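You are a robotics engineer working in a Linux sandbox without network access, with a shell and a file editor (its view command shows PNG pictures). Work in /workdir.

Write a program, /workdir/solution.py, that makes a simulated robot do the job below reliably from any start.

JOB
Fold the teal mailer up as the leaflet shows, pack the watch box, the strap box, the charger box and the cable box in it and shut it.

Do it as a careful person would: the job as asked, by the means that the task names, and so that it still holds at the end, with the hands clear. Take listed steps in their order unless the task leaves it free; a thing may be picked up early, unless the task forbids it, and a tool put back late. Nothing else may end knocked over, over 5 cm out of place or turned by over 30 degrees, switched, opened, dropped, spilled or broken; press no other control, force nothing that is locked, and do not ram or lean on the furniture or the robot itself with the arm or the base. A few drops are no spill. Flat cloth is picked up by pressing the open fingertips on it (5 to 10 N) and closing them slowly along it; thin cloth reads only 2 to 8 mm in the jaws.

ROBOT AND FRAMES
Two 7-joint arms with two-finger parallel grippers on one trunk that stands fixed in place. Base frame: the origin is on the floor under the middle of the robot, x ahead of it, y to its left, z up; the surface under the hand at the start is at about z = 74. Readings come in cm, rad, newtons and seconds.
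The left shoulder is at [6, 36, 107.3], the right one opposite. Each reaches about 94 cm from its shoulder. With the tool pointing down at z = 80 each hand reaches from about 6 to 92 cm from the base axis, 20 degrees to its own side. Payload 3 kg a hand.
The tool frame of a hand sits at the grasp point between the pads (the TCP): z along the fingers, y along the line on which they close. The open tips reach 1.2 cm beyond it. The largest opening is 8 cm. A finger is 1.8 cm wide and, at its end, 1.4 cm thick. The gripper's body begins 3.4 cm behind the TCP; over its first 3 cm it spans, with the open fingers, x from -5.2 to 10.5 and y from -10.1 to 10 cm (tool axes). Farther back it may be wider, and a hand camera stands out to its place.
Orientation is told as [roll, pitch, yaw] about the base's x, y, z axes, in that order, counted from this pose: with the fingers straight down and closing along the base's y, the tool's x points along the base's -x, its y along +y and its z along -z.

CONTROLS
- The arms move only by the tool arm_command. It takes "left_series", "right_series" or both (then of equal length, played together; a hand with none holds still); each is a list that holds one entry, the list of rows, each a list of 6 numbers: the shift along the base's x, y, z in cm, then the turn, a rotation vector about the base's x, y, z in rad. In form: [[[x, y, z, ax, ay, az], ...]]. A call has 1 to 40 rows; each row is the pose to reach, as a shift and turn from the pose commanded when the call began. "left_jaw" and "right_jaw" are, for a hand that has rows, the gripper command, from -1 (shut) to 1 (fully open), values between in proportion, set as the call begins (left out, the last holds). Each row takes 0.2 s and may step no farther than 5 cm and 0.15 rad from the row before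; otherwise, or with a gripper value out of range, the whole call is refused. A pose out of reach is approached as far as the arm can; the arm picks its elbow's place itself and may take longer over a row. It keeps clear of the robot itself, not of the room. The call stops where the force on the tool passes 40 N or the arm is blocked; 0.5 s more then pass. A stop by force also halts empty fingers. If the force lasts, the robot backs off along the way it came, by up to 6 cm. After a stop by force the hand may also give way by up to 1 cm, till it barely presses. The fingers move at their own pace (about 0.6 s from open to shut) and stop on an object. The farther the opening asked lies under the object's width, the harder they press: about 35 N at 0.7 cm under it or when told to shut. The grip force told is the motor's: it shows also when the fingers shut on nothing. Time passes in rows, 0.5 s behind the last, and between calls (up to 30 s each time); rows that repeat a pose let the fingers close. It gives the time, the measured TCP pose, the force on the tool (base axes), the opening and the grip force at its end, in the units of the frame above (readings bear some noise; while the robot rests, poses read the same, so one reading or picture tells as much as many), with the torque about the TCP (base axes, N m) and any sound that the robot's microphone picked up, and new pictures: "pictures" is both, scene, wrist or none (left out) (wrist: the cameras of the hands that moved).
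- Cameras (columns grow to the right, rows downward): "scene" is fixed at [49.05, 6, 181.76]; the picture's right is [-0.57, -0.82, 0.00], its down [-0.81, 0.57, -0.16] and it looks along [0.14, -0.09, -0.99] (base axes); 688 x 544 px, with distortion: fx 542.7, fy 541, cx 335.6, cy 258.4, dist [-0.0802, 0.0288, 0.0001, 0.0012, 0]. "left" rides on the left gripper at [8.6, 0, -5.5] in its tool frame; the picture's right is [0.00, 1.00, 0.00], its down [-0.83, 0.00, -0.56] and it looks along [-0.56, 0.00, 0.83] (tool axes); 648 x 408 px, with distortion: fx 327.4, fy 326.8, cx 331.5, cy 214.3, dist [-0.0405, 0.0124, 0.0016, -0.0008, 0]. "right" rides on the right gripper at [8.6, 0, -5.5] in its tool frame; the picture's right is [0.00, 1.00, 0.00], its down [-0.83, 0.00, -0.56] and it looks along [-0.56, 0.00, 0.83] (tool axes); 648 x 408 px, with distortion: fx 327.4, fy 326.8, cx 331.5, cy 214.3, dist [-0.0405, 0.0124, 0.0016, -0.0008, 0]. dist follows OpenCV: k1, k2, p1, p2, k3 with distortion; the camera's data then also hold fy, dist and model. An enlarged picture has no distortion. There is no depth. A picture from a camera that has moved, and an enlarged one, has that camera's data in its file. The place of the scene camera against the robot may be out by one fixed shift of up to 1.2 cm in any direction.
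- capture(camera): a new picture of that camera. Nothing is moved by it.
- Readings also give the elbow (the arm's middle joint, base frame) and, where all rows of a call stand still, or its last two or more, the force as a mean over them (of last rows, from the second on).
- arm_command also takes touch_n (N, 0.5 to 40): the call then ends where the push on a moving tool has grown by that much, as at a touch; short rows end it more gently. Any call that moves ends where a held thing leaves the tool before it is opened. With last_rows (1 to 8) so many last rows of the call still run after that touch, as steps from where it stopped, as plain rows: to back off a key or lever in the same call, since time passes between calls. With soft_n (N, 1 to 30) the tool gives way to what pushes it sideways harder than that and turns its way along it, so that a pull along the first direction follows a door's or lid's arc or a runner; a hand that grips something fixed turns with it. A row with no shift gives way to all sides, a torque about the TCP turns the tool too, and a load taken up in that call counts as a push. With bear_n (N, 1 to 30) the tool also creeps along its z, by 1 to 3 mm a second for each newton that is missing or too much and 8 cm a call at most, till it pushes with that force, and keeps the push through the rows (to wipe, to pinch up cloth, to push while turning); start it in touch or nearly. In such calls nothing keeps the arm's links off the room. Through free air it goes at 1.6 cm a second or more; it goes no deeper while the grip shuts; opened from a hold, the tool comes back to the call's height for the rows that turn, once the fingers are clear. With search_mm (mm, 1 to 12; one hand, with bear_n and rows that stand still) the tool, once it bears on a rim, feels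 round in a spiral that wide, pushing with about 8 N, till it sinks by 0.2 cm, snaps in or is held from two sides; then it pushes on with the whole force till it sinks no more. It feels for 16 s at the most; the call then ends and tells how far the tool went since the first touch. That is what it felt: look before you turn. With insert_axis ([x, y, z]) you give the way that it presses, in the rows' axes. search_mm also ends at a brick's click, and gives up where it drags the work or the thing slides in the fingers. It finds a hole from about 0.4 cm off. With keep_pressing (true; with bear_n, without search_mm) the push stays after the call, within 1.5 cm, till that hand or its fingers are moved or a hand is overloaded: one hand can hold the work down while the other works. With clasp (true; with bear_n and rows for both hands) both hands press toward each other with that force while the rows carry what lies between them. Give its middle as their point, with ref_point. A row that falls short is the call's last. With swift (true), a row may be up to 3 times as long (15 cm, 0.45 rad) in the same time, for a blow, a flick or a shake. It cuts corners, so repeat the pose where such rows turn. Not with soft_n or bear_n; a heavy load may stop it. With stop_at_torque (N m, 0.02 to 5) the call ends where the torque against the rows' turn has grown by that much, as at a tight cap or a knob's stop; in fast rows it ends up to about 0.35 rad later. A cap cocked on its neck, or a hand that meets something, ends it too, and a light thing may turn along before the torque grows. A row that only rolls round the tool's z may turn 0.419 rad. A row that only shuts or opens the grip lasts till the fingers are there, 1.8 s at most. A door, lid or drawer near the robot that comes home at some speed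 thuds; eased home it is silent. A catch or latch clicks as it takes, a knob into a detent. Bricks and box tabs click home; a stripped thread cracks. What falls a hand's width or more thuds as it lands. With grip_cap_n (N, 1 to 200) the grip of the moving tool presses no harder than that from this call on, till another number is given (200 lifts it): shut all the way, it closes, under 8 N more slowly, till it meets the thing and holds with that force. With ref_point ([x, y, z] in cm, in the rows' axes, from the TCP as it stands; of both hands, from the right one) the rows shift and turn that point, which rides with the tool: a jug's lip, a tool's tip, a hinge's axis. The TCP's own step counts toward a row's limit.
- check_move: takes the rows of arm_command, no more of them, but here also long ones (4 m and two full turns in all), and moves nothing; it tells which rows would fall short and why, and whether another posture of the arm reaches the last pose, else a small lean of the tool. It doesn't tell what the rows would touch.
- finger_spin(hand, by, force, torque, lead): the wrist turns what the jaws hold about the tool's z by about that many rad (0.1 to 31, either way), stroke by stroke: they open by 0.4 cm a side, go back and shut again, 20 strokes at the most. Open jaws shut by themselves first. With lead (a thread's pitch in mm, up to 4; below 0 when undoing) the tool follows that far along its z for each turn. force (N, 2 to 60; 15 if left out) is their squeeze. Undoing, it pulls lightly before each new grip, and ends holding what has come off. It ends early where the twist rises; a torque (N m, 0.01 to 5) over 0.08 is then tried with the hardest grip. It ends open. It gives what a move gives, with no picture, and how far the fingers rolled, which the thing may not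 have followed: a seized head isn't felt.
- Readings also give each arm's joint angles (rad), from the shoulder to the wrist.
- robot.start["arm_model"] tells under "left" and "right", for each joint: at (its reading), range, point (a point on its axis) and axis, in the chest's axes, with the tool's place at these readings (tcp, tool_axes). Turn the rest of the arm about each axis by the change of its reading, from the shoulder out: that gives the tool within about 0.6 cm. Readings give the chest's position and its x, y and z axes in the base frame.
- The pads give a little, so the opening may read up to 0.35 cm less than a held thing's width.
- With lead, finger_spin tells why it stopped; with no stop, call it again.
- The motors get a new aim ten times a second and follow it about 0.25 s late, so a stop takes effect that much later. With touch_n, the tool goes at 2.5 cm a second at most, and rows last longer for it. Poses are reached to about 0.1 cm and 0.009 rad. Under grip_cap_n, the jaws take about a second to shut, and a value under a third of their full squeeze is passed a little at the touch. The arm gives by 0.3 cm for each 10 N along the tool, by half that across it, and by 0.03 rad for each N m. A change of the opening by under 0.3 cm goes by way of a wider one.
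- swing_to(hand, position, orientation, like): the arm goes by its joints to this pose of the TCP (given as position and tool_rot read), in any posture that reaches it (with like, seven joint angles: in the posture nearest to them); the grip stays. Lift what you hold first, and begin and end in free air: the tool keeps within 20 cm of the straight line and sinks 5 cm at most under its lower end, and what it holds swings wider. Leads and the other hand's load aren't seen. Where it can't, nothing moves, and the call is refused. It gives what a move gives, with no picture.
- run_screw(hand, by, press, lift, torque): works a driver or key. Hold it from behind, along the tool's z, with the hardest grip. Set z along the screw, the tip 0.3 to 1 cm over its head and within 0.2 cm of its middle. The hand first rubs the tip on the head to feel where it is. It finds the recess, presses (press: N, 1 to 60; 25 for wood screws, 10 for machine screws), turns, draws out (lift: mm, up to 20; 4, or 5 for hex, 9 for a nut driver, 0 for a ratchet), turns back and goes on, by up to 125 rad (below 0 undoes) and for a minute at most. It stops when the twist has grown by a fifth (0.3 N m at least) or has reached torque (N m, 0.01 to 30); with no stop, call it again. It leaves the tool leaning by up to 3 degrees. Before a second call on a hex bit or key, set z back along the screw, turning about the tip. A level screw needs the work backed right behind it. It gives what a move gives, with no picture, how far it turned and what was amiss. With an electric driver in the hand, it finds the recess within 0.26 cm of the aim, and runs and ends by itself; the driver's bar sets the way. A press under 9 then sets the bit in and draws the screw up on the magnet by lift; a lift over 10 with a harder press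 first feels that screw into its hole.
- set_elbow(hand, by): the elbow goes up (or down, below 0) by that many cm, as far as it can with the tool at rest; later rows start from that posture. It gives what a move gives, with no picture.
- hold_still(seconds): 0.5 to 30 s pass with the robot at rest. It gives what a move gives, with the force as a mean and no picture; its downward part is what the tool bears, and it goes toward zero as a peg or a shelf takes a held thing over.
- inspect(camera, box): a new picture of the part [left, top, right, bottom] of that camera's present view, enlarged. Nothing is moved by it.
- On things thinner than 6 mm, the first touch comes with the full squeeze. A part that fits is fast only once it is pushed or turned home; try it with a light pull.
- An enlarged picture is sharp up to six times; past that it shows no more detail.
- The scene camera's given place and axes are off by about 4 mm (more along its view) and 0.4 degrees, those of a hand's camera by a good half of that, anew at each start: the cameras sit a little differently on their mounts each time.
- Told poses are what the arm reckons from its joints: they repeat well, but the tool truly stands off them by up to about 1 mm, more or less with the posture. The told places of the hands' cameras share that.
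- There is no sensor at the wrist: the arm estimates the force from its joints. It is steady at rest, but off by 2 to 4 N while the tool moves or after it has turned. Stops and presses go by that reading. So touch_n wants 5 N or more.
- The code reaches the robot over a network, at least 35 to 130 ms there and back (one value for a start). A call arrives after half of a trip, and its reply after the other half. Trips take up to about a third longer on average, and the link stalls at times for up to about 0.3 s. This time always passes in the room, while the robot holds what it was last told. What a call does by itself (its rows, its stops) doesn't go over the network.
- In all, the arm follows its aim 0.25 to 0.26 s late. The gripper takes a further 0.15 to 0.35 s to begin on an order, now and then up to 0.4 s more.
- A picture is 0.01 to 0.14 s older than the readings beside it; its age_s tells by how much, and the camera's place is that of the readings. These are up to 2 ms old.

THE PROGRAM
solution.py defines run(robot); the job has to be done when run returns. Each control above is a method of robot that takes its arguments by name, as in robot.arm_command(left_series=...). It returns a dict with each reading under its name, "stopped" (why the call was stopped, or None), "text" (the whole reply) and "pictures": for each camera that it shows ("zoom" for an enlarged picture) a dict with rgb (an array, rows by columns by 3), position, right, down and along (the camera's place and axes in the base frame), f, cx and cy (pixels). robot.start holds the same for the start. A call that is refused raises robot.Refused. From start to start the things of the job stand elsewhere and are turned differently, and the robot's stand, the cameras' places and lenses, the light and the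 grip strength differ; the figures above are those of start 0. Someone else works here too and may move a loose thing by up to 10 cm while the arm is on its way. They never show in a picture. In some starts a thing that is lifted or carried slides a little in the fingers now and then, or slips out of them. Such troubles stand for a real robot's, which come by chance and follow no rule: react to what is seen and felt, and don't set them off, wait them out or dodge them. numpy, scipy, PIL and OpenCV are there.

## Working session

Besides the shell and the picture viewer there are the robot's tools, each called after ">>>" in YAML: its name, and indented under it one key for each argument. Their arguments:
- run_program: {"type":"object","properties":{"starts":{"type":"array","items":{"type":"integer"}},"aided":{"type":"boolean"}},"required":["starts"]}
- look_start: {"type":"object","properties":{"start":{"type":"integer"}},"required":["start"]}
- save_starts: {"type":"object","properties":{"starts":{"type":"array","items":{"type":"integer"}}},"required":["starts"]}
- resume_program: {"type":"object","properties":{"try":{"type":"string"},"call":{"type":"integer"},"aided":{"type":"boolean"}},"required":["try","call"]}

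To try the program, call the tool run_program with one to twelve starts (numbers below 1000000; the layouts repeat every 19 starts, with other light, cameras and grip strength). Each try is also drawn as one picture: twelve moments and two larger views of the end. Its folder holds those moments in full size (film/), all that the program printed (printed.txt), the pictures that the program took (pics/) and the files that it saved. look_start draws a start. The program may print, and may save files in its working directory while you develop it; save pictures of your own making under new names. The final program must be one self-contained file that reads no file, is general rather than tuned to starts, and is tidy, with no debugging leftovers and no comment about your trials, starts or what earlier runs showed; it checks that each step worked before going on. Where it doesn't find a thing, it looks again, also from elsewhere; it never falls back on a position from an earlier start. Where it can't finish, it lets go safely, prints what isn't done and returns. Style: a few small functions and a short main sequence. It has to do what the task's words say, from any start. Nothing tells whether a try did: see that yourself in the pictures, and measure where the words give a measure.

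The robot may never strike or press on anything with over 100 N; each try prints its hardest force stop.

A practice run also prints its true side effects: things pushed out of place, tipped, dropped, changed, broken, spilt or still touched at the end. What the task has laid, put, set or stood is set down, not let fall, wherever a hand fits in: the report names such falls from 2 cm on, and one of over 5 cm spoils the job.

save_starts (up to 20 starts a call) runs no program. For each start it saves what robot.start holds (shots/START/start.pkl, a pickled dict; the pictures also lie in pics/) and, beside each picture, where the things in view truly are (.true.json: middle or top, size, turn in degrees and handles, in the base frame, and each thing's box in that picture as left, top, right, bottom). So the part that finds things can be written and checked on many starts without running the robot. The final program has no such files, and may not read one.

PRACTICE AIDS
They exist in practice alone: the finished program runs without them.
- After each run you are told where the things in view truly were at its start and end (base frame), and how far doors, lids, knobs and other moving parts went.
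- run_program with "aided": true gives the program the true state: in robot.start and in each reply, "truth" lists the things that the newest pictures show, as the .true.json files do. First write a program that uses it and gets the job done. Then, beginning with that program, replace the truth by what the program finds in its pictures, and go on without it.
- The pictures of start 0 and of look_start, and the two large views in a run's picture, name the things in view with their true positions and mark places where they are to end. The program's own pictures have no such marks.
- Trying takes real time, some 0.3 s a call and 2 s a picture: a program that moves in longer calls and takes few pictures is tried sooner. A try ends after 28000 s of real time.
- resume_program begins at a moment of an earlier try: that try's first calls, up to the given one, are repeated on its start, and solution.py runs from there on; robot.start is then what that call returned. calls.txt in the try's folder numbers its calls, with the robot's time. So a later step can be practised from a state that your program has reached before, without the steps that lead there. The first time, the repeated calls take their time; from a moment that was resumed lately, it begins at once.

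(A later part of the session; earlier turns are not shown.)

```bash
cd /workdir; cat dev/c1.py
```

```text
"""Folds a roll-end mailer, packs four small boxes in it and shuts it.

Lengths are in cm and angles in degrees. The mailer's frame lies on the table under the
middle of its base, with x toward the lid and y to the left.
"""
import re
from contextlib import suppress

import cv2
import numpy as np
from scipy import ndimage
from scipy.spatial.transform import Rotation as Rot

A = np.array
X, Y, Z = np.eye(3)
DOWN = np.diag([-1., 1., -1.])
SIDE = {'left': 1, 'right': -1}
OTHER = {'left': 'right', 'right': 'left'}
TABLE, TIP = 74., 1.22
HX, HY, WALL, CARD, MID = 5.65, 9.3, 5.8, .28, .14
BOXES = {'watch box': (10, 4.8, 1.8), 'strap box': (10, 2.8, 1.6),
         'charger box': (4.6, 4.6, 1.8), 'cable box': (3.4, 4.6, 1.6)}


class Trouble(Exception):
    """A step that did not go as planned."""


# ---------------------------------------------------------------- geometry

def sind(a):
    return np.sin(np.radians(a))


def cosd(a):
    return np.cos(np.radians(a))


def wrap(a, period=360):
    return (a + period / 2) % period - period / 2


def arc(a, b, n=6):
    return np.linspace(a, b, n)


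def turn(axis, angle):
    return cv2.Rodrigues(np.radians(angle) * A(axis, float) / (np.linalg.norm(axis) or 1))[0]


def hand(yaw=0, x=0, y=0):
    """The tool turned by yaw, its wrist then leaning by x and y degrees toward +x and +y."""
    return turn([-y, x, 0], np.hypot(x, y)) @ turn(Z, yaw) @ DOWN


class Frame:
    """A place and a turn on the table."""

    def __init__(self, x, y, yaw):
        self.values = A([x, y, yaw], float)
        self.origin, self.yaw, self.R = A([x, y, TABLE]), yaw, turn(Z, yaw)

    def point(self, p):
        return self.origin + A(p, float) @ self.R.T

    def local(self, p):
        return (p - self.origin) @ self.R

    def pose(self, p, R, tool_point=(0, 0, 0)):
        """The tool's pose that brings tool_point to p, with the tool's axes R."""
        return self.point(A(p, float) - R @ A(tool_point, float)), self.R @ R


def dotted(corners):
    """A closed outline as a row of points."""
    corners = A(corners, float)
    return np.vstack([np.linspace(a, b, int(np.linalg.norm(b - a) / .6) + 1, endpoint=False)
                      for a, b in zip(corners, np.roll(corners, -1, 0))])


def die_cut():
    """Each panel's parent, the way it leads from its crease, and its outline, which begins on the crease."""
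    def both(half):
        return half + [(x, -y) for x, y in half[::-1]]

    def across(half, s):
        return [(x, s * y) for y, x in both(half)]

    panels = {'base': (None, X, both([(-HX, HY), (HX, HY)])),
              'front': ('base', -X, both([(-HX, 9), (-11.45, 9), (-11.45, 1.1), (-10.5, .55)])),
              'back': ('base', X, both([(HX, 9), (11.45, 9)])),
              'lid': ('back', X, both([(11.45, 8.2), (22.35, 8.2)])),
              'flap': ('lid', X, both([(22.35, 7.73), (25.6, 7.73), (26.95, 7.1), (27.58, 5.7)]))}
    ear = [(5.95, 9), (11.25, 9), (11.05, 11.8), (9.65, 14.22), (5.95, 14.22)]
    wing = [(11.7, 8.2), (12.6, 10.1), (14.2, 11.8), (16.3, 13.08), (20.05, 13.08), (21.7, 8.2)]
    for h, s in SIDE.items():
        panels[h + ' front ear'] = 'front', s * Y, [(-x, s * y) for x, y in ear]
        panels[h + ' back ear'] = 'back', s * Y, [(x, s * y) for x, y in ear]
        panels[h + ' wing'] = 'lid', s * Y, [(x, s * y) for x, y in wing]
        panels[h + ' wall'] = 'base', s * Y, across([(HY, 5.78), (15.1, 5.78)], s)
        panels[h + ' rim'] = h + ' wall', s * Y, across([(15.1, 5.35), (15.8, 5.35)], s)
        panels[h + ' lining'] = h + ' rim', s * Y, across([(15.8, 5.35), (21.38, 5.08)], s)
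    return {name: (parent, np.cross(way, Z), dotted([(x, y, MID) for x, y in corners]))
            for name, (parent, way, corners) in panels.items()}


PANELS = die_cut()


def mailer_faces(folds, eye):
    """The outline of each panel, with its thickness, as the eye sees it."""
    tilt = turn(Y, folds.get('tilt', 0))
    moves, faces = {None: (tilt, HX * (X - tilt @ X))}, []
    for name, (parent, axis, rim) in PANELS.items():
        (R, t), S = moves[parent], turn(axis, folds.get(name, 0) + (name == 'back') * folds.get('tilt', 0))
        R, t = moves[name] = R @ S, t + R @ (rim[0] - S @ rim[0])
        face = rim @ R.T + t
        outward = np.cross(np.roll(face, -1, 0) - face, R[:, 2])
        outward *= np.sign(outward[0] @ (face[0] - face.mean(0)))
        hidden = -np.sign(((eye - face) * outward).sum(1, keepdims=True))
        faces.append(face + MID * R[:, 2] * np.sign((eye - face[0]) @ R[:, 2]) * hidden)
    return faces


def box_faces(size, floor=0):
    """The outlines of a box's top and sides."""
    top = A([(1, 1, 2), (1, -1, 2), (-1, -1, 2), (-1, 1, 2)]) * size / 2 + floor * Z
    foot = top - size[2] * Z
    return [dotted(top)] + [dotted([top[i - 1], top[i], foot[i], foot[i - 1]]) for i in range(4)]


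# ---------------------------------------------------------------- vision

SCALE, CORNER = 6, A([28., -66.])
GRID = np.stack([*(np.indices((84 * SCALE, 132 * SCALE)) / SCALE + CORNER[:, None, None]),
                 np.full((84 * SCALE, 132 * SCALE), TABLE)], -1)


def cell(points):
    """Row and column in the map of the table."""
    return (points[..., :2] - CORNER) * SCALE


def paint(outlines):
    mask = np.zeros(GRID.shape[:2], np.uint8)
    for points in outlines:
        cv2.fillPoly(mask, [np.int32(cell(points)[:, ::-1].clip(-2000, 2000) * 16)], 1, shift=4)
    return mask > 0


def morph(mask, how, size):
    disc = cv2.getStructuringElement(cv2.MORPH_ELLIPSE, (int(size * SCALE) | 1,) * 2)
    return cv2.morphologyEx(np.uint8(mask), how, disc) > 0


def blur(field, size):
    return cv2.GaussianBlur(np.float32(field), (0, 0), size)


def depth_in(mask):
    """How far each cell lies inside the mask."""
    return np.maximum(cv2.distanceTransform(np.uint8(mask), cv2.DIST_L2, 5) - .5, 0) / SCALE


def sample(field, points, outside=0):
    return ndimage.map_coordinates(field, cell(points).T, order=1, cval=outside)


def patches(mask, least, most):
    """The connected parts of the mask that have a fitting area."""
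    count, labels, stats, _ = cv2.connectedComponentsWithStats(np.uint8(mask))
    return [labels == i for i in range(1, count) if least < stats[i, cv2.CC_STAT_AREA] / SCALE ** 2 < most]


class View:
    """A hand camera's picture, laid out as a map of the table and sorted by colour against the wood."""

    def __init__(self, h, picture, fingertips, table):
        self.h, self.eye, self.picture, self.table = h, A(picture['position']), picture, table
        self.axes = A([picture['right'], picture['down'], picture['along']]).T
        column, row, ahead = self.pixels(GRID)
        height, width = picture['rgb'].shape[:2]
        last_row = min(height - 2, self.pixels(fingertips)[1] - 6)
        self.seen = ahead & (column > 1) & (column < width - 2) & (row > 1) & (row < last_row)
        rgb = cv2.remap(blur(picture['rgb'], .7), column, row, cv2.INTER_LINEAR)
        r, g, b = np.log(rgb + 4).transpose(2, 0, 1)
        shades = A([r - g, b - g, g])
        wood = self.seen & (r - g > .05) & (r - g < .4) & (b - g < -.15)
        wood &= g >= np.median(g[wood])
        self.red, self.blue, self.light = shades - np.median(shades[:, wood], 1)[:, None, None]
        self.masks = {}

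    def pixels(self, points):
        p, d = self.picture, (points - self.eye) @ self.axes
        x, y = (np.clip(d[..., i] / np.maximum(d[..., 2], 1), -2, 2) for i in (0, 1))
        k1, k2, p1, p2, k3 = p.get('dist', np.zeros(5))
        r2 = x * x + y * y
        gain = 1 + k1 * r2 + k2 * r2 ** 2 + k3 * r2 ** 3
        x, y = x * gain + 2 * p1 * x * y + p2 * (r2 + 2 * x * x), y * gain + p1 * (r2 + 2 * y * y) + 2 * p2 * x * y
        return np.float32(p['cx'] + p['f'] * x), np.float32(p['cy'] + p.get('fy', p['f']) * y), d[..., 2] > 1

    def shadow(self, points, values):
        """Where the points show on the map, given the errors of the camera's mount."""
        mount = A([values.get((self.h, i), 0) for i in range(6)])
        rays = ((points - self.eye) @ self.axes - mount[:3]) @ turn(mount[3:], np.linalg.norm(mount[3:])) @ self.axes.T
        return self.eye + rays * (TABLE - self.eye[2]) / np.minimum(rays[:, 2:], -1)

    def sort(self, name):
        """The cells that show the thing, and those that surely do not."""
        if name not in self.masks:
            red, blue, light = self.red, self.blue, self.light
            grey = (abs(red + .17) < .17) & (blue > .15)
            if name == 'mailer':
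                thing = morph(morph((red < -.36) & (blue < .6) & self.seen, cv2.MORPH_OPEN, .5), cv2.MORPH_CLOSE, .8)
                unsure = morph(grey & ~thing, cv2.MORPH_OPEN, .5)
            else:
                wood = (abs(red) < .14) & (blue < .12) & (blue > -.3) & self.seen & self.table
                shade = np.minimum(blur(wood * light, 3 * SCALE) / (blur(wood, 3 * SCALE) + .02), 0)
                black = morph(grey & (light < -.9) | (abs(red) < .2) & (light < -1.7), cv2.MORPH_DILATE, 1) & (light < -.85)
                thing = {'watch box': black, 'strap box': (red > .08) & (red - .4 * blue > .27),
                         'charger box': grey & (light - shade > -.07), 'cable box': (red < -.3) & (blue > .48)}[name]
                thing = morph(morph(thing & self.seen & self.table, cv2.MORPH_OPEN, .5), cv2.MORPH_CLOSE, 1.5)
                thing, unsure = ndimage.binary_fill_holes(thing), black | ~self.table
            self.masks[name] = thing, self.seen & ~thing & ~unsure
        return self.masks[name]


def outlines(view, name, values):
    """The thing's faces as the view would show them."""
    M = Frame(values['x'], values['y'], values['yaw'])
    faces = mailer_faces(values, M.local(view.eye)) if name == 'mailer' else box_faces(BOXES[name], values['floor'])
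    if name == 'charger box':  # only its top is white; in the shade its sides look like the wood
        faces = faces[:1]
    return np.split(view.shadow(M.point(np.vstack(faces)), values), np.cumsum([len(f) for f in faces])[:-1])


def agreement(views, name, values):
    """The area in which the thing would lie on its colour, less that in which it would not."""
    pairs = [(paint(outlines(v, name, values)), *v.sort(name)) for v in views]
    return sum((model & thing).sum() - (model & rest).sum() for model, thing, rest in pairs) / SCALE ** 2


def fit(views, name, values, free):
    """Fits the values named in free (each with its spread) to the thing's edges.

    Returns all values and the share of the edges in view that miss the picture's.
    """
    fields = [depth_in(v.sort(name)[1]) - depth_in(v.sort(name)[0]) for v in views]
    start, spread = A([values.get(k, 0.) for k in free]), A(list(free.values()))

    def moved(steps):
        return {**values, **dict(zip(free, start + steps * spread))}

    def misses(steps):
        return np.concatenate([sample(field, np.vstack(outlines(v, name, moved(steps)))[rim]) for v, field, rim in zip(views, fields, rims)])

    steps, unit = np.zeros(len(free)), np.eye(len(free))
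    for tolerance in (1.5, .7, .3, .15):
        rims = []
        for v in views:
            faces = outlines(v, name, moved(steps))
            inside = depth_in(morph(paint(faces), cv2.MORPH_CLOSE, .8 if name == 'mailer' else 0))
            rims.append(sample(inside + ~v.seen, np.vstack(faces), 1) < .2)
        for _ in range(3):
            off = misses(steps)
            slopes = A([misses(steps + d) - off for d in .01 * unit]) / .01
            weighted = slopes / (1 + (off / tolerance) ** 2)
            change = np.linalg.solve(weighted @ slopes.T + .25 * unit, weighted @ off + .25 * steps)
            steps -= change / max(1, abs(change).max())
    off = abs(misses(steps))
    return moved(steps), (off > .45).sum() / (off > 0).sum() if (off > 0).sum() > 15 else 1


def search(views, name, values):
    """The thing's likeliest place and turn among the patches of its colour, or None."""
    area = 1000 if name == 'mailer' else BOXES[name][0] * BOXES[name][1]
    guesses = []
    for v in views:
        thing, rest = v.sort(name)
        for patch in patches(thing, .15 * area if name == 'mailer' else .25 * area, 2.2 * area):
            if rest[morph(patch, cv2.MORPH_DILATE, 4) & ~patch & v.seen].mean() > .4:
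                x, y, _ = GRID[patch].mean(0)
                for yaw in range(0, 360 if name == 'mailer' else 180, 10):
                    guess = {**values, 'x': x, 'y': y, 'yaw': yaw}
                    dx, dy, _ = GRID[paint(outlines(v, name, guess))].mean(0) - [x, y, 0]
                    guesses.append({**guess, 'x': x - dx, 'y': y - dy})
    return max(guesses, key=lambda guess: agreement(views, name, guess), default=None)


def table_end(view, axis, low, high, band):
    """Where, between low and high along the axis, the brightness of the table's wood ends."""
    across = GRID[..., 1 - axis]
    wood = view.seen & (view.red > -.12) & (view.red < .3) & (view.blue < .15) & (across > band[0]) & (across < band[1])
    tone = np.ma.median(np.ma.array(view.light - 3 * view.red, mask=~wood), 1 - axis)
    places = CORNER[axis] + np.arange(len(tone)) / SCALE
    jump = (tone[6:] - tone[:-6]).filled(0) * (1, -1)[axis]
    return places[3:-3][np.argmax(jump * (places[3:-3] > low) * (places[3:-3] < high))]
```

```bash
cd /workdir; cat dev/c2.py
```

```text
# ---------------------------------------------------------------- motion

def shoulder(h):
    return A([6, 36 * SIDE[h]])


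def up(pose, d):
    return pose[0] + d * Z, pose[1]


def away(pose, d):
    return pose[0] - d * pose[1][:, 2], pose[1]


def split(R, h):
    """The arguments of hand() that give R, with the yaw inside the wrist's range."""
    wrist = -R[:, 2]
    x, y = np.degrees(np.arccos(np.clip(wrist[2], -1, 1))) * wrist[:2] / max(np.hypot(*wrist[:2]), 1e-9)
    flat = DOWN @ hand(0, x, y).T @ R @ DOWN
    return A([wrap(np.degrees(np.arctan2(flat[1, 0], flat[0, 0])) + 70 * SIDE[h]) - 70 * SIDE[h], x, y])


def between(a, b):
    """The shift and the turn from pose a to pose b."""
    return np.r_[b[0] - a[0], Rot.from_matrix(b[1] @ a[1].T).as_rotvec()]


def eased(paths, step):
    """Poses along each hand's path, in time with each other, that begin and end gently."""
    legs = {h: A([between(a, b) for a, b in zip(path, path[1:])]) for h, path in paths.items()}
    sizes = [np.maximum(np.linalg.norm(d[:, :3], axis=1), np.linalg.norm(d[:, 3:], axis=1) * max(step, 1) / .13) for d in legs.values()]
    ends = np.r_[0, np.cumsum(np.max(sizes, 0) + 1e-6)]
    pace = np.zeros(0)
    while pace.sum() < ends[-1]:
        count = np.arange(1, len(pace) + 2)
        pace = np.minimum(step, np.minimum(count, .5 * count[::-1] ** 1.5))
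    marks = np.interp(np.cumsum(pace) / pace.sum() * ends[-1], ends, np.arange(len(ends)))
    marks = [(i, u - i) for u in marks for i in [min(int(u), len(ends) - 2)]]
    return {h: [(path[i][0] + f * legs[h][i, :3], Rot.from_rotvec(f * legs[h][i, 3:]).as_matrix() @ path[i][1]) for i, f in marks]
            for h, path in paths.items()}


class Rig:
    """The two arms and grippers."""

    def __init__(self, robot):
        self.robot, self.last, self.busy = robot, robot.start, 'left'
        self.aim = {h: self.pose(h) for h in SIDE}

    def pose(self, h):
        return A(self.last[h + '_position'], float), Rot.from_euler('xyz', self.last[h + '_tool_rot']).as_matrix() @ DOWN

    def height(self, h):
        return self.last[h + '_position'][2] - TABLE

    def width(self, h):
        return self.last[h + '_width']

    def go(self, paths, step=4., hold=0, jaws=None, **options):
        """Moves the hands along their paths, by step cm a row at most, and stays for hold rows more."""
        paths = {h: [self.aim[h]] + (path if isinstance(path, list) else [path]) for h, path in paths.items()}
        options.update({h + '_jaw': float(np.clip(width / 4 - 1, -1, 1)) for h, width in (jaws or {}).items()})
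        rows = {h: poses + poses[-1:] * hold for h, poses in eased(paths, step).items()}
        self.busy = list(rows)[-1]
        for i in range(0, max(map(len, rows.values())), 40):
            series = {h + '_series': [[between(self.aim[h], pose).tolist() for pose in rows[h][i:i + 40]]] for h in rows}
            try:
                self.last = self.robot.arm_command(**series, **options)
            except self.robot.Refused as refusal:
                raise Trouble(f'a move was refused ({refusal})')
            stopped, short = self.last['stopped'], 'short by' in self.last['text']
            for h in rows:
                self.aim[h] = self.pose(h) if stopped or short or 'bear_n' in options else rows[h][i:i + 40][-1]
            if stopped and 'left the tool' in stopped:  # card that springs off a finger ends a call too
                row = i + int(re.search(r'\d+|$', stopped)[0] or 40)
                if row < len(rows[self.busy]):
                    self.go({h: poses[row:] for h, poses in rows.items()}, step, hold, **options)
                return
            if stopped:
                raise Trouble(f'a move was stopped ({stopped})')
        if short and max(np.linalg.norm(self.aim[h][0] - rows[h][-1][0]) for h in rows) > .6:
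            raise Trouble('a place was out of reach')

    def move(self, h, path, step=4., hold=0, jaw=None, **options):
        self.go({h: path}, step, hold, None if jaw is None else {h: jaw}, **options)

    def route(self, h, goal, top):
        """A path to the goal that crosses the table top cm over it."""
        a, b = (np.r_[p[:2], TABLE + top, split(R, h)] for p, R in (self.aim[h], goal))
        return [(v[:3], hand(*v[3:])) for v in arc(a, b, 7)] + [goal]

    def travel(self, goals, top=25, jaw=None):
        self.go({h: self.route(h, goal, top) for h, goal in goals.items()}, jaws=None if jaw is None else dict.fromkeys(goals, jaw))

    def wait(self, seconds):
        self.last = self.robot.hold_still(seconds=seconds)

    def let_go(self):
        """Draws the hands up out of the work: first the one that moved last, while the other still holds."""
        for h in [self.busy, OTHER[self.busy]] * 2:
            with suppress(Trouble):
                if self.height(h) < 22:
                    if self.width(h) > .1 and abs(self.last[h + '_gripper_force']) > 5:
                        self.move(h, up(self.aim[h], .25), hold=2, jaw=self.width(h) + 2.7)
                    free = away(up(self.aim[h], 1.5), 4.5)
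                    out = free[0][:2] - shoulder(h)
                    high = np.r_[shoulder(h) + out * min(1, 74 / np.linalg.norm(out)), TABLE + 27]
                    self.move(h, [up(self.aim[h], 1.5), free, (high, free[1])], step=3)
                    self.aim[h] = self.pose(h)

    def retire(self, goals, top):
        """Takes the open hands to places in free air, in another go if they do not get there."""
        for _ in range(3):
            with suppress(Trouble):
                return self.travel(goals, top, jaw=8)
            self.let_go()

    def straighten(self, h):
        """Brings the elbow, which wanders inward as the hand turns, back behind its shoulder."""
        if np.abs(A(self.last[h + '_joint angles'])[[0, 2]]).max() > .5:
            with suppress(self.robot.Refused):
                self.last = self.robot.swing_to(hand=h, position=self.aim[h][0].tolist(), orientation=[0, 0, 0], like=[0, -.5, 0, 2.3, 0, 1.4, 0])
                self.aim[h] = self.pose(h)


# ---------------------------------------------------------------- what is where

def frame(values):
    return Frame(values['x'], values['y'], values['yaw'])


class Scene:
    """What the hand cameras have shown of the table, the mailer and the boxes."""

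    def __init__(self, rig):
        self.rig, self.mailer, self.views = rig, {}, []
        self.mount = {(h, i): 0 for h in SIDE for i in range(6)}
        self.edge, self.left_end = CORNER[0], -CORNER[1]

    def view(self, h):
        place, R = self.rig.pose(h)
        return View(h, self.rig.robot.capture(camera=h)['pictures'][h], place + R @ [.9, 0, TIP], self.table(0))

    def survey(self, x=43, y=24):
        """Looks at the whole table from its front."""
        goals = {h: (A([x, y * s, TABLE + 46]), hand()) for h, s in SIDE.items()}
        goals = {h: goal for h, goal in goals.items() if np.abs(between(self.rig.aim[h], goal)).max() > .2}
        if goals:
            self.rig.retire(goals, top=35)
        for h in SIDE:
            self.rig.straighten(h)
        self.views = [self.view(h) for h in SIDE]

    def side_views(self):
        M = Frame(np.clip(self.mailer['x'], 50, 60), np.clip(self.mailer['y'], -6, 6), 0)
        self.rig.retire({h: M.pose([8, 18 * s, 35], hand(-90 * s)) for h, s in SIDE.items()}, top=30)
        return [self.view(h) for h in SIDE]

    def find_table(self):
        """The table's front edge and left end."""
        self.survey()
        self.edge = np.mean([table_end(v, 0, 39, 56, (-30, 34)) for v in self.views])
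        self.left_end = table_end(self.views[0], 1, 30, 62, (self.edge + 2, self.edge + 30))

    def table(self, margin):
        return (GRID[..., 0] > self.edge + margin) & (GRID[..., 1] < self.left_end - margin)

    def bare_table(self):
        wood = [v.seen & (abs(v.red) < .14) & (abs(v.blue) < .2) & (v.light > -.7) for v in self.views]
        return morph(wood[0] | wood[1], cv2.MORPH_CLOSE, 1) & self.table(1) & (GRID[..., 0] < self.edge + 40)

    def match(self, views, folds):
        """The mailer's values that fit the views best, with the folds named as they are expected or else as they show."""
        free, fits = {'x': 3, 'y': 3, 'yaw': 8, **dict.fromkeys(folds, 10)}, []
        if not folds and len(views) > 2:  # seen from all sides, the flat blank shows how the cameras sit on their mounts
            free.update(dict.fromkeys(self.mount, .15))
        expected = {**self.mailer, **self.mount, **folds}
        for start in (lambda: self.mailer and expected, lambda: search(views, 'mailer', expected),
                      lambda: search(views, 'mailer', {**self.mailer, **self.mount})):
            values = start()
            if values:
                values = fit(views, 'mailer', values, free)[0]
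                for name in folds:
                    trials = [{**values, name: a} for a in [values[name], *range(-10 if folds[name] >= 0 else -100, 121, 10)]]
                    values = max(trials, key=lambda t: agreement(views, 'mailer', t) - .06 * abs(t[name] - values[name]))
                fits.append(fit(views, 'mailer', values, free))
                if fits[-1][1] < .12:
                    break
        return min(fits, key=lambda f: f[1], default=(None, 1))

    def find_mailer(self, folds=None, sides=False):
        """Measures the mailer's place and the folds named, from the front and, if asked, from its sides too."""
        for x, y in ((43, 24), (40, 20), (47, 28)):
            views = self.side_views() if sides else []
            self.survey(x, y)
            values, misfit = self.match(self.views + views, folds or {})
            if misfit < .35:
                self.mailer, self.mount = values, {k: values[k] for k in self.mount}
                return
        raise Trouble('the mailer was not found')

    def box_in(self, views, name, floor=0):
        """The box's frame as the views show it, or None."""
        guess = search(views, name, {**self.mount, 'floor': floor})
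        if guess:
            values = fit(views, name, guess, {'x': 2, 'y': 2, 'yaw': 15})[0]
            if agreement(views, name, values) > .5 * BOXES[name][0] * BOXES[name][1]:
                return frame(values)

    def find_box(self, name, floor=0):
        for x, y in ((40, 32), (50, 20), (48, 36), (43, 24)):
            box = self.box_in(self.views, name, floor)
            if box:
                return box
            self.survey(x, y)
        raise Trouble(f'the {name} was not found')
```

```bash
cd /workdir; cat dev/c3.py
```

```text
# ---------------------------------------------------------------- the small boxes

def box_grip(scene, name, box, h):
    """The hand's pose for the box. Close to the folded mailer it leans, so that its palm clears the wall."""
    yaw = wrap(box.yaw, 90) if name == 'charger box' else wrap(box.yaw + 45 * SIDE[h], 180) - 45 * SIDE[h]
    jaws, out = hand(yaw)[:, 1], box.origin - frame(scene.mailer).origin
    lean = 8 * jaws * (jaws @ out) / np.linalg.norm(out) * ('back' in scene.mailer and np.linalg.norm(out) < 21)
    return box.point([0, 0, BOXES[name][2] - .85 + TIP]), hand(yaw, *lean[:2])


def holds(rig, h, name):
    return abs(rig.width(h) - BOXES[name][1] + .15) < .5


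def pick(rig, scene, name):
    """Lifts the box from the table, after a close look at it, and tells with which hand."""
    box = scene.find_box(name)
    h = 'left' if box.origin[1] > 0 else 'right'
    for height in (11, 16, 11):
        rig.travel({h: up(box_grip(scene, name, box, h), height)}, top=height + 3, jaw=BOXES[name][1] + 2.2)
        seen = scene.box_in([scene.view(h)], name)
        if seen and np.linalg.norm(seen.origin - box.origin) < 2:
            grip = box_grip(scene, name, seen, h)
            rig.travel({h: up(grip, 2.5)}, top=11)
            rig.move(h, grip, step=1.2)
            rig.move(h, grip, hold=5, jaw=0)
            if holds(rig, h, name):
                rig.move(h, up(grip, 3), step=1.5)
            if holds(rig, h, name):
                return h
            break
        box = seen or box
    raise Trouble(f'the {name} was not gripped')


def set_down(rig, h, name, pose):
    """Lowers the box to the pose and leaves it there."""
    rig.move(h, pose, step=1.2)
    if not holds(rig, h, name):
        raise Trouble(f'the {name} slipped')
    rig.move(h, pose, hold=4, jaw=BOXES[name][1] + .5)
    rig.move(h, up(pose, 7), step=2)


def footprint(name, M):
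    faces = mailer_faces({}, Z) if name == 'mailer' else box_faces(BOXES[name])[:1]
    return [M.point(face) for face in faces]


def parking_spot(boxes, name, free):
    """The nearest place for the box, on its side of the table, that is free and leaves the fingers room beside the other boxes."""
    others = morph(paint([footprint(n, box)[0] for n, box in boxes.items() if n != name]), cv2.MORPH_DILATE, 6)
    room, here = np.ones(np.int32((A(BOXES[name][:2]) + 1.5) * SCALE)), boxes[name].origin
    spots = GRID[(cv2.erode(np.uint8(free & ~others), room) > 0) & (GRID[..., 1] * here[1] > 0)]
    if not len(spots):
        raise Trouble(f'there is no room to put the {name} aside')
    return spots[np.argmin(np.linalg.norm(spots - here, axis=1))]


def park(rig, scene, name, x, y):
    h = pick(rig, scene, name)
    spot = box_grip(scene, name, Frame(x, y, 0), h)
    rig.go({h: rig.route(h, up(spot, 3), 5.5)}, step=2.5)
    set_down(rig, h, name, up(spot, .1))


# For each box: the way of the hand in the mailer, which ends where it lets go; the hand's turn; its lean away from the lid.
PLACES = {'watch box': ([(.8, 0, 4.3)], 90, 11),
          'strap box': ([(.9, 0, 4.7)], 90, 10),
          'charger box': ([(-2.6, 2.9, 3.15), (-2.1, 2.9, 3.15)], 0, 0),
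          'cable box': ([(-2.1, -2.9, 3.15)], 0, 0)}


def pack(rig, scene, name):
    """Carries the box low over the table and lowers it into the mailer. If it meets the rim, it goes back where it lay."""
    M, (stops, yaw, lean) = frame(scene.mailer), PLACES[name]
    h = pick(rig, scene, name)
    s, (x, y, _), R, lifted = SIDE[h], stops[0], hand(-yaw * SIDE[h], -lean), rig.aim[h]
    way = rig.route(h, M.pose([-2.5, 22 * s, 6.5], R), 5.5 if abs(M.local(lifted[0])[1]) > 15 else 10)
    way += [M.pose(p, R) for p in ((-2.5, 17 * s, 10), (-2.5, y, 10), (x, y, 9.5))]
    rig.move(h, way, step=2.5)
    if not holds(rig, h, name):
        raise Trouble(f'the {name} slipped')
    with suppress(Trouble):
        rig.move(h, [M.pose(p, R) for p in stops], step=1.2, touch_n=10)
    if rig.height(h) > 6:
        rig.move(h, way[::-1] + [lifted], step=2.5)
        set_down(rig, h, name, up(lifted, -2.9))
        raise Trouble(f'the {name} did not go in')
    set_down(rig, h, name, rig.aim[h])


def make_room(rig, scene):
    """Pushes the watch box, with the strap box on it, to the back wall."""
    path = [frame(scene.mailer).pose([x, 0, z], hand()) for x, z in ((-3.6, 9), (-3.6, 3), (-.35, 3), (-1.5, 3), (-1.5, 9))]
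    rig.travel({'right': path[0]}, top=14, jaw=0)
    rig.move('right', path[1:], step=1, touch_n=10)


def in_mailer(scene, name):
    """The box's x in the mailer if it lies inside, else None."""
    x, y, _ = frame(scene.mailer).local(scene.find_box(name, CARD + 1.8 * (name == 'strap box')).origin)
    return x if abs(x) < 5.5 and abs(y) < 8 else None


# ---------------------------------------------------------------- sliding the flat blank

HUB = A([5., 0, 0])
DRAG_SPOTS = [((0, 18.5), (0, -18.5)), ((24.8, 0), (-8.3, 0)), ((18, 10.6), (-8.3, -11.3)), ((18, -10.6), (-8.3, 11.3))]


def blend(M, goal, shift, spin):
    """The frame whose hub and turn have come these shares of the way from M to the goal."""
    yaw = M.yaw + spin * wrap(goal.yaw - M.yaw)
    return Frame(*(M.point(HUB) + shift * (goal.point(HUB) - M.point(HUB)) - turn(Z, yaw) @ HUB)[:2], yaw)


def edge_place(scene):
    """Where the blank's front wall hangs over the table's edge, so that a finger gets under it."""
    return Frame(np.clip(51, scene.edge + 5, scene.edge + 7.5), -6, -10)


def work_place(scene):
    return Frame(max(58, scene.edge + 8), 0, 0)


def tracks(M, goal, spots):
    """The ways that the two pressed spots take from M to the goal."""
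    return {h: A([blend(M, goal, u, u).point([*spot, CARD]) for u in arc(0, 1, 9)]) for h, spot in zip(SIDE, spots)}


def next_stroke(scene, M):
    """The goal and the spots to press for the longest stroke toward the edge; large turns are made in the middle of the table."""
    end = edge_place(scene)
    spin, middle = abs(wrap(end.yaw - M.yaw)), Frame(scene.edge + 13, scene.left_end - 43, end.yaw)
    goals = [(end, 12)] * int(spin < 45) + [(blend(M, middle, 1, share), 10 * share) for share in arc(.1, 1, 10) if spin > 10]

    def worth(goal, gain, spots):
        left, right = tracks(M, goal, spots).values()
        room = min(left[:, 0].min() - scene.edge - 1.5, right[:, 0].min() - scene.edge - 1.5, (left - right)[:, 1].min() - 22,
                   77 - np.hypot(*(left[:, :2] - shoulder('left')).T).max(), 77 - np.hypot(*(right[:, :2] - shoulder('right')).T).max())
        return 10 * min(room, 0) + gain + .1 * room

    goal, _, spots = max(((*g, spots[::way]) for g in goals for spots in DRAG_SPOTS for way in (1, -1)), key=lambda s: worth(*s))
    return goal, spots


def at_edge(scene, M):
    x, y, _ = edge_place(scene).local(M.origin)
    return -1.2 < x < .7 and abs(y) < 2 and abs(wrap(M.yaw - edge_place(scene).yaw)) < 4


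def lane(scene):
    """The part of the table that the blank and the fingers will need."""
    places, work = [frame(scene.mailer)], work_place(scene)
    while not at_edge(scene, places[-1]) and len(places) < 9:
        places.append(next_stroke(scene, places[-1])[0])
    sweep = [blend(a, b, u, u) for a, b in zip(places, places[1:] + [work]) for u in arc(0, 1, 8)]
    hands = work.point([(-12, 18, 0), (24, 18, 0), (24, -18, 0), (-12, -18, 0)])
    return morph(paint([face for M in sweep for face in footprint('mailer', M)] + [hands]), cv2.MORPH_DILATE, 6)


def lowest_corner(R, gap=0):
    """The corner or edge of the fingertips (tool frame) that meets the table first."""
    corners = A([[x, y, TIP] for x in (-.9, .9) for y in (-1.4 - gap / 2, 1.4 + gap / 2)])
    return corners[corners @ R[2] < (corners @ R[2]).min() + .02].mean(0)


def drag(rig, scene):
    """Presses a fingertip of each hand lightly on the blank and slides it one stroke on."""
    M, turns = frame(scene.mailer), {h: hand(-83 * s, -8, 14 * s) for h, s in SIDE.items()}
    paths = {h: [(p - turns[h] @ lowest_corner(turns[h]) - .3 * Z, turns[h]) for p in track]
             for h, track in tracks(M, *next_stroke(scene, M)).items()}
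    rig.travel({h: up(path[0], 1.8) for h, path in paths.items()}, top=12, jaw=0)
    rig.go({h: path[0] for h, path in paths.items()}, step=1)
    rig.go({h: path[1:] for h, path in paths.items()}, step=.8)
    rig.go({h: up(path[-1], 3) for h, path in paths.items()}, step=2)
    rig.go({h: up(path[-1], 24) for h, path in paths.items()})


def bring_to_edge(rig, scene):
    """Clears the way and slides the blank until its front wall hangs over the table's edge."""
    for _ in range(16):
        way, boxes = lane(scene), {name: scene.find_box(name) for name in BOXES}
        blocking = [name for name in BOXES if (paint(footprint(name, boxes[name])) & way).sum() > 2 * SCALE ** 2]
        if blocking:
            name = blocking[0]
            bare = scene.bare_table() | morph(paint(footprint(name, boxes[name])), cv2.MORPH_DILATE, 4)
            attempt(rig, park, rig, scene, name, *parking_spot(boxes, name, bare & ~way)[:2])
        elif at_edge(scene, frame(scene.mailer)):
            return
        else:
            attempt(rig, drag, rig, scene)
        scene.find_mailer()
    raise Trouble('the blank did not come to the edge of the table')


# ---------------------------------------------------------------- front and back wall

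def bear_down(rig, h, pose, force):
    """Sets the fingertips down at the pose and keeps them pressing."""
    rig.move(h, up(pose, .25), step=.7)
    rig.move(h, rig.aim[h], hold=6, bear_n=force, insert_axis=[0, 0, -1], keep_pressing=True)


def hold_down(rig, h, M, spot, R, force, gap=0):
    pose = M.pose([*spot, CARD], R, lowest_corner(R, gap))
    rig.travel({h: up(pose, 3)}, top=12, jaw=gap)
    bear_down(rig, h, pose, force)


def edge_pose(M, hinge, reach, a, depth, feed):
    """The left finger's side against the front edge of a part that stands at a, its tip depth below that edge."""
    edge = [hinge - reach * cosd(a) - MID * sind(a) + feed, 3, reach * sind(a) + MID * (1 - cosd(a))]
    return M.pose(edge, hand(0, -20), (-.9, 0, TIP - depth))


def crease_back(rig, scene):
    """Lifts the base against the back wall, so that the lid's far edge comes to stand off the table."""
    M = frame(scene.mailer)

    def lift(a, feed=.4):
        return edge_pose(M, HX, 2 * HX + WALL, a, 2.6, feed)

    hold_down(rig, 'right', M, (7, -1), hand(0, 20, -10), 13)
    rig.travel({'left': up(lift(0, -1), 4)}, top=8, jaw=0)
    rig.move('left', [lift(0, -1), lift(0)], step=1.5)
    rig.move('left', [lift(a) for a in arc(0, 42, 8)], step=2)
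    rig.move('left', [lift(a, feed) for a, feed in ((34, .3), (26, 0), (20, -1.5), (20, -4))], step=2)
    rig.move('right', up(rig.aim['right'], 1.8), step=.3)


def fold_front(rig, scene):
    M = frame(scene.mailer)

    def push(a, feed=.5):
        if a <= 70:
            return edge_pose(M, -HX, WALL, a, np.interp(a, [30, 70], [2.6, 1.1]), feed)
        spot = [-HX - 4.7 * cosd(a) + (feed - MID) * sind(a), 3, MID + 4.7 * sind(a) + (.4 * feed - MID) * cosd(a)]
        return M.pose(spot, hand(0, -np.interp(a, [70, 120], [20, 30])), (-.9, 0, TIP))

    hold_down(rig, 'right', M, (-1.3, -2), hand(0, 45, -8), 16)
    rig.travel({'left': up(push(0, -1), 4)}, top=8, jaw=0)
    rig.move('left', [push(0, -1), push(0)], step=1.5)
    rig.move('left', [push(a) for a in arc(0, 70, 8)], step=1)
    rig.move('left', [push(a) for a in arc(80, 140, 7)], step=1)
    rig.wait(6)
    rig.move('left', [push(a, 0) for a in arc(130, 80)] + [push(70, -2), up(push(70, -2), 5)], step=1.5)


def fold_back(rig, scene):
    """Raises the lid by its far edge and then, ever nearer to the crease, bends the back wall over.

    The lid's own crease must stay stiff. So the finger slides up the edge as it lifts, which keeps the lid
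    from buckling, and it begins its way down the lid while it eases off.
    """
    M, start = frame(scene.mailer), np.clip(scene.mailer['tilt'] + scene.mailer['back'], 9, 80)

    def lift(a, feed=0):
        R = hand(0, *np.interp(a, [30, 60], [1, 0]) * A([-2, -5]))
        edge = [HX - feed, 1, MID] + turn(Y, -a) @ [21.93, 0, -MID]
        return M.pose(edge, R, (.9, 0, TIP - np.interp(a, [13, 45, 90], [3, 1.7, 1.3])))

    def push(a, r, lean):
        return M.pose([HX, 1, MID] + turn(Y, -a) @ [r, 0, -MID], hand(0, lean), (.9, 0, TIP))

    hold_down(rig, 'left', M, (0, 18), hand(-90, 0, 16), 15, gap=6.5)
    rig.travel({'right': up(lift(start, -1.2), 3)}, top=22 * sind(start) + 5, jaw=0)
    rig.move('right', [lift(start, -1.2), lift(start, .1)], step=1.5)
    rig.move('right', [lift(a, .1) for a in arc(start, 90, 12)[1:]], step=2)
    rig.move('right', [push(99, 20.7, 3), push(108, 20.8, 8), push(118, 20.9, 15)], step=2)
    rig.move('right', [push(108, 18, 30), push(103, 14, 45)], step=2)
    rig.move('right', [push(112, 11, 45), push(122, 8, 42), push(135, 5.5, 30)], step=2)
    rig.move('right', [push(145, 5, 25), push(152, 5, 18)], step=1)
    rig.wait(6)
    rig.move('right', [push(135, 6.5, 30), push(120, 11, 35), push(105, 17, 20), push(90, 20, 3), lift(72, -1), up(lift(72, -1), 4)], step=3)


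# ---------------------------------------------------------------- ears and side walls

def front_grip(M, s, y=6.2):
    return M.pose([-HX, y * s, 4.5], hand(-90 * s, 0, (1.3 + 10 * y / 3) * s))


def take_front(rig, scene, h, y=6.2):
    """Pinches the front wall, slides the mailer to the place of work and holds it there."""
    M, goal, s = frame(scene.mailer), work_place(scene), SIDE[h]
    rig.travel({h: away(front_grip(M, s, y), 5)}, jaw=4.5)
    rig.move(h, front_grip(M, s, y), step=2)
    rig.move(h, rig.aim[h], hold=3, jaw=0)
    if not .05 < rig.width(h) < 1:
        raise Trouble('the front wall was not gripped')
    if np.linalg.norm(M.origin - goal.origin) > 1 or abs(wrap(M.yaw - goal.yaw)) > 3:
        rig.move(h, [up(front_grip(blend(M, goal, u, u), s, y), .1) for u in arc(0, 1)], step=1.5)
        M = goal
        scene.mailer.update(zip(('x', 'y', 'yaw'), M.values))
    rig.move(h, up(front_grip(M, s, y), -.25), step=1)
    return M


def contact(R, way, low=-1.4, high=1.4):
    """The place (tool frame) where a fingertip that spans low to high in y meets a plane ahead of it."""
    points = A([[x, y, z] for x in (-.9, .9) for y in (low, high) for z in (0, TIP)])
    weight = np.exp(points @ R.T @ way / .12)
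    return weight @ points / weight.sum()


def ear_pose(M, s, end, a, gap=0):
    """The finger that has turned the ear on side s of the front (end = -1) or back (end = 1) wall by a."""
    along, normal = A([-end * sind(a), s * cosd(a), 0]), A([-end * cosd(a), -s * sind(a), 0])
    spot = A([end * HX, 9 * s, 3]) + (4 + .15 * end) * along - MID * normal
    if end < 0:
        R = hand(s * np.interp(a, [100, 150], [0, 25]), 0, 15 * s)
        return M.pose(spot, R, contact(R, normal))
    yaw, x, y = (np.interp(a, [0, 70, 132], v) for v in ([145, 93, 10], [30, 8, -22], [17, 35, 30]))
    R = hand(-s * yaw, x, s * y)
    return M.pose(spot, R, contact(R, normal, s * gap / 2, s * (gap / 2 + 1.4)))


def fold_ears(rig, scene, h):
    M, s = take_front(rig, scene, OTHER[h]), SIDE[h]
    rig.travel({h: away(ear_pose(M, s, 1, -32, 7.6), 9)}, jaw=7.6)
    rig.move(h, ear_pose(M, s, 1, -32, 7.6), step=2)
    rig.move(h, [ear_pose(M, s, 1, a, 7.6) for a in arc(-15, 40, 5)], step=1.5)
    rig.move(h, [ear_pose(M, s, 1, a, 2.5) for a in arc(55, 132, 7)], step=1.5, jaw=2.5)
    rig.wait(6)
    rig.move(h, [ear_pose(M, s, 1, a, 2.5) for a in arc(120, 60, 5)] + [away(ear_pose(M, s, 1, 60, 2.5), 7)], step=2)
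    rig.travel({h: ear_pose(M, s, -1, -28)}, top=10, jaw=0)
    rig.move(h, [ear_pose(M, s, -1, a) for a in arc(-10, 146, 12)], step=1.5)
    rig.wait(6)
    rig.move(h, [ear_pose(M, s, -1, a) for a in arc(130, 70, 5)] + [up(ear_pose(M, s, -1, 70), 5)], step=2)


def tipped(M, pose, s, a):
    """The pose when the mailer is lifted a little and tipped about the edge of its base opposite to side s."""
    R, pivot = turn(M.R @ X, s * a), M.point([0, -s * HY, 0])
    return pivot + R @ (pose[0] - pivot) + (.11 * a - .25) * Z, R @ pose[1]


def lift_pose(M, s, a, tip=0, feed=.5):
    """The finger's side under the free edge of the side panel that stands at a while the base is tipped."""
    u = np.clip((a - 48) / 22, 0, 1)
    R = hand(-90 * s * (1 - u), 0, s * (28 - 8 * u))
    side = np.clip(4 * R.T @ [0, -s, 0], -1, 1) * [.9, 1.4, 0] + [0, 0, TIP - 2.6 + 1.1 * u]
    edge = [-.8 * u, s * (2 * HY * cosd(tip) - HY + 12.08 * cosd(a) + MID * sind(a) - feed), 2 * HY * sind(tip) + 12.08 * sind(a)]
    return M.pose(edge, R, side)


def side_pose(M, s, y, z, gap, inset=0, lean=0):
    """The tip of the inner finger at y and z, across the side wall; inset is counted from its pad."""
    return M.pose([-.8, s * y, z], hand(0, 0, lean * s), (0, -s * (gap / 2 + inset), TIP))


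def raise_side(rig, M, h):
    """Tips the mailer so that the finger gets under the side panel, and raises that."""
    s, holder = SIDE[h], OTHER[h]
    grip = front_grip(M, -s)
    rig.travel({h: lift_pose(M, s, 7, 10, -2.5)}, jaw=0)
    rig.move(holder, [tipped(M, grip, s, a) for a in arc(0, 11, 3)], step=1)
    rig.move(h, lift_pose(M, s, 7, 10), step=1)
    rig.move(h, [lift_pose(M, s, a, 10) for a in (16, 25)], step=1)
    rig.go({holder: [tipped(M, grip, s, tip) for tip in (7, 3.5, 0)],
            h: [lift_pose(M, s, a, tip) for a, tip in ((33, 7), (41, 3.5), (48, 0))]}, step=1)
    rig.move(h, [lift_pose(M, s, a) for a in arc(52, 70)], step=1.5)
    rig.move(h, [side_pose(M, s, HY + 10.6 * cosd(a) - .2, 10.6 * sind(a), 0, 1.4, 20) for a in (80, 90)], step=1.5)


def press_rim(rig, M, h, y, gap, done):
    """Presses on the top of the side wall with the palm, which takes its time to give, until done."""
    for _ in range(10):
        rig.move(h, side_pose(M, SIDE[h], y, min(rig.height(h) - TIP, 1.9) - 1.4, gap), step=.4, hold=10)
        if done():
            return True


def fold_side(rig, scene, h):
    """Raises the side wall, rolls its lining over the ears and presses the tabs into their slots."""
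    M, s = take_front(rig, scene, OTHER[h]), SIDE[h]
    raise_side(rig, M, h)
    rig.move(h, [side_pose(M, s, HY - 4.7 * sind(b) + MID * cosd(b) - .3, WALL + MID + 4.7 * cosd(b) + MID * sind(b), 4.6, 1.4, 20 - b / 3.5)
                 for b in arc(25, 70, 4)], step=1.5, jaw=4.6)
    rig.move(h, [side_pose(M, s, y, z, 4.6) for y, z in ((5.2, 6.5), (5.2, 3.6), (6.5, 2.3))], step=1)
    press_rim(rig, M, h, 6.5, 4.6, lambda: rig.height(h) < 2.9)
    rig.move(h, [side_pose(M, s, 6.5, 2, 4.6), side_pose(M, s, 7.6, 2, 2.4)], step=1, jaw=2.4)
    rig.move(h, side_pose(M, s, 8.52, 2, .92), step=1, hold=6, jaw=.8)
    press_rim(rig, M, h, 8.52, .92, lambda: 'click' in str(rig.last.get('heard')))
    rig.move(h, side_pose(M, s, 7.6, 1.7, 2.8), hold=3, jaw=3.5)
    press_rim(rig, M, h, 7.6, 2.8, lambda: rig.height(h) < 2.72)
    rig.move(h, up(rig.aim[h], 7))


# ---------------------------------------------------------------- the lid

def wing_pose(M, s, a):
    """The front finger that has turned the lid's wing by a; the rear finger stays behind the lid."""
    along, normal = A([-sind(a), s * cosd(a), 0]), A([-cosd(a), -s * sind(a), 0])
    R = hand(-90 * s, 0, 72 * s)
    return M.pose(A([HX + .3, 8.2 * s, 11.3]) + 3.9 * along - MID * normal, R, contact(R, normal, -3.25 * s, -4.65 * s))


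def fold_wing(rig, scene, h):
    """Turns the wing round and squeezes it against the upright lid."""
    M, s = take_front(rig, scene, OTHER[h], 6.2 if h == 'right' else 2.6), SIDE[h]
    rig.travel({h: away(wing_pose(M, s, -30), 6)}, jaw=6.5)
    rig.move(h, wing_pose(M, s, -30), step=2)
    rig.move(h, [wing_pose(M, s, a) for a in arc(-10, 135, 12)], step=1.5)
    rig.move(h, M.pose([HX, 5.3 * s, 11.3], hand(-90 * s, 0, 72 * s), (0, 0, TIP)), step=1.5, hold=4, jaw=1.05)
    rig.wait(5)
    rig.move(h, [wing_pose(M, s, a) for a in arc(135, 80, 4)] + [away(wing_pose(M, s, 80), 7)], step=1.5, jaw=6.5)


def open_lid(rig, scene):
    """Lays the lid back by its flap, which is kept upright and so gets its bend too."""
    M = take_front(rig, scene, 'right', 2.6)

    def grip(a, tilt=0):
        T = turn(Y, -tilt)
        return M.pose(A([HX + .3 + 10.9 * sind(a), 4.3, WALL + MID + 10.9 * cosd(a)]) + 2.5 * T[:, 2], T @ hand(-90, 0, 10))

    rig.travel({'left': away(grip(0), 5)}, top=27, jaw=6)
    rig.move('left', grip(0), step=2)
    rig.move('left', grip(0), hold=4, jaw=0)
    if rig.width('left') < .05:
        raise Trouble('the flap was not gripped')
    rig.move('left', [grip(a, np.interp(a, [0, 15, 104], [0, 12, 0])) for a in arc(5, 104, 11)], step=1.5)
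    rig.wait(6)
    rig.move('left', [grip(a) for a in arc(95, 60, 4)], step=1.5)
    rig.move('left', grip(60), hold=3, jaw=6)
    rig.move('left', away(grip(60), 6))


def on_lid(a, r, flap=0, e=0):
    """The outer face of the lid, shut by a, r from its hinge; or of its flap, bent by flap, e farther on."""
    return A([HX, 0, WALL + MID]) + turn(Y, -a) @ (r * Z + turn(Y, -flap) @ [MID, 0, e])


def shut_lid(rig, scene):
    """Leads the lid over by a finger on its flap, tucks that behind the front wall and presses the lid home."""
    M = frame(scene.mailer)

    def tuck(a):
        flap = np.interp(a, [-55, -40, -15, 10, 64, 71], [59, 80, 106, 122, 122, 114])
        outer = 1.4 * (a + flap < 90)
        R = hand(90, -np.interp(a, [-55, -25, 50, 71], [14, 0, 0, 20]))
        return M.pose(on_lid(a, 10.9, flap, 2.5 + outer), R, (0, 2.2 + outer, TIP))

    def press(a):
        return M.pose(on_lid(a, 8.8), hand(90), (0, -4, TIP))

    hold = M.pose([0, 9.05, 6.1], hand(90, 0, 74), (-.9, 0, TIP))
    rig.travel({'left': (hold[0] + M.R @ [0, 4, 3], hold[1])}, jaw=6)
    rig.move('left', up(hold, 1.2), step=1.2)
    bear_down(rig, 'left', hold, 16)
    rig.travel({'right': (tuck(-55)[0] + M.R @ [2.5, 0, 0], tuck(-55)[1])}, top=24, jaw=4.4)
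    rig.move('right', [tuck(a) for a in arc(-55, 50, 12)], step=1.5)
    rig.move('right', [tuck(a) for a in (54, 59, 64, 67, 71)], step=1)
    rig.move('right', press(68), step=1, jaw=8)
    rig.move('right', [press(a) for a in arc(74, 95, 4)], step=.8)
    rig.wait(5)
    rig.move('right', up(rig.aim['right'], 8), step=1)


# ---------------------------------------------------------------- the job

def attempt(rig, action, *arguments):
    """Tries the action and frees the hands, whether it worked or not."""
    try:
        action(*arguments)
    except Trouble as trouble:
        print(f'{action.__name__}: {trouble}')
    rig.let_go()


def achieve(rig, scene, folds, done, action, *arguments):
    """Repeats the action until a fresh look, which expects the folds at these angles, finds it done."""
    for _ in range(4):
        attempt(rig, action, rig, scene, *arguments)
        scene.find_mailer(folds, sides=bool(folds))
        if done(scene.mailer):
            return
    raise Trouble(f'{" ".join([action.__name__, *arguments])} did not work')


def fold_mailer(rig, scene):
    scene.find_table()
    scene.find_mailer()
    bring_to_edge(rig, scene)
    scene.find_mailer(sides=True)
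    achieve(rig, scene, {'tilt': 12, 'back': 1}, lambda m: m['tilt'] + m['back'] > 8, crease_back)
    achieve(rig, scene, {'front': 81, 'tilt': 12, 'back': 1}, lambda m: m['front'] > 68, fold_front)
    achieve(rig, scene, {'back': 82, 'tilt': 0, 'lid': 0, 'front': 81}, lambda m: m['back'] > 68, fold_back)
    for h in ('right', 'left'):
        ears = {h + ' front ear': 85, h + ' back ear': 75}
        achieve(rig, scene, {**ears, 'front': 85, 'back': 80}, lambda m: min(m[ear] for ear in ears) > 55, fold_ears, h)
    for h in ('left', 'right'):
        scene.mailer.update({h + ' front ear': 90, h + ' back ear': 90})
        side = {h + ' wall': 90, h + ' rim': 85, h + ' lining': 95, 'front': 88, 'back': 86}
        achieve(rig, scene, side, lambda m: m[h + ' wall'] > 80, fold_side, h)
    for h in ('right', 'left'):
        achieve(rig, scene, {h + ' wing': 96, 'lid': 0}, lambda m: m[h + ' wing'] > 80, fold_wing, h)
    achieve(rig, scene, {'lid': -55, 'flap': 59}, lambda m: m['lid'] < -45, open_lid)


def pack_box(rig, scene, name):
    achieve(rig, scene, {}, lambda m: in_mailer(scene, name) is not None, pack, name)
    if name == 'strap box':
        with suppress(Trouble):  # without the room, the other boxes go on top
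            achieve(rig, scene, {}, lambda m: (in_mailer(scene, name) or 0) > 2, make_room)


def run(robot):
    rig = Rig(robot)
    scene = Scene(rig)
    left_to_do = ['folding the mailer', *(f'packing the {name}' for name in PLACES), 'shutting the mailer']
    try:
        fold_mailer(rig, scene)
        for name in PLACES:
            left_to_do.pop(0)
            pack_box(rig, scene, name)
        left_to_do.pop(0)
        achieve(rig, scene, {'lid': 88, 'flap': 92}, lambda m: m['lid'] > 82, shut_lid)
    except Trouble as trouble:
        print(f'Stopped, as {trouble}. Not done: {", ".join(left_to_do)}.')
```

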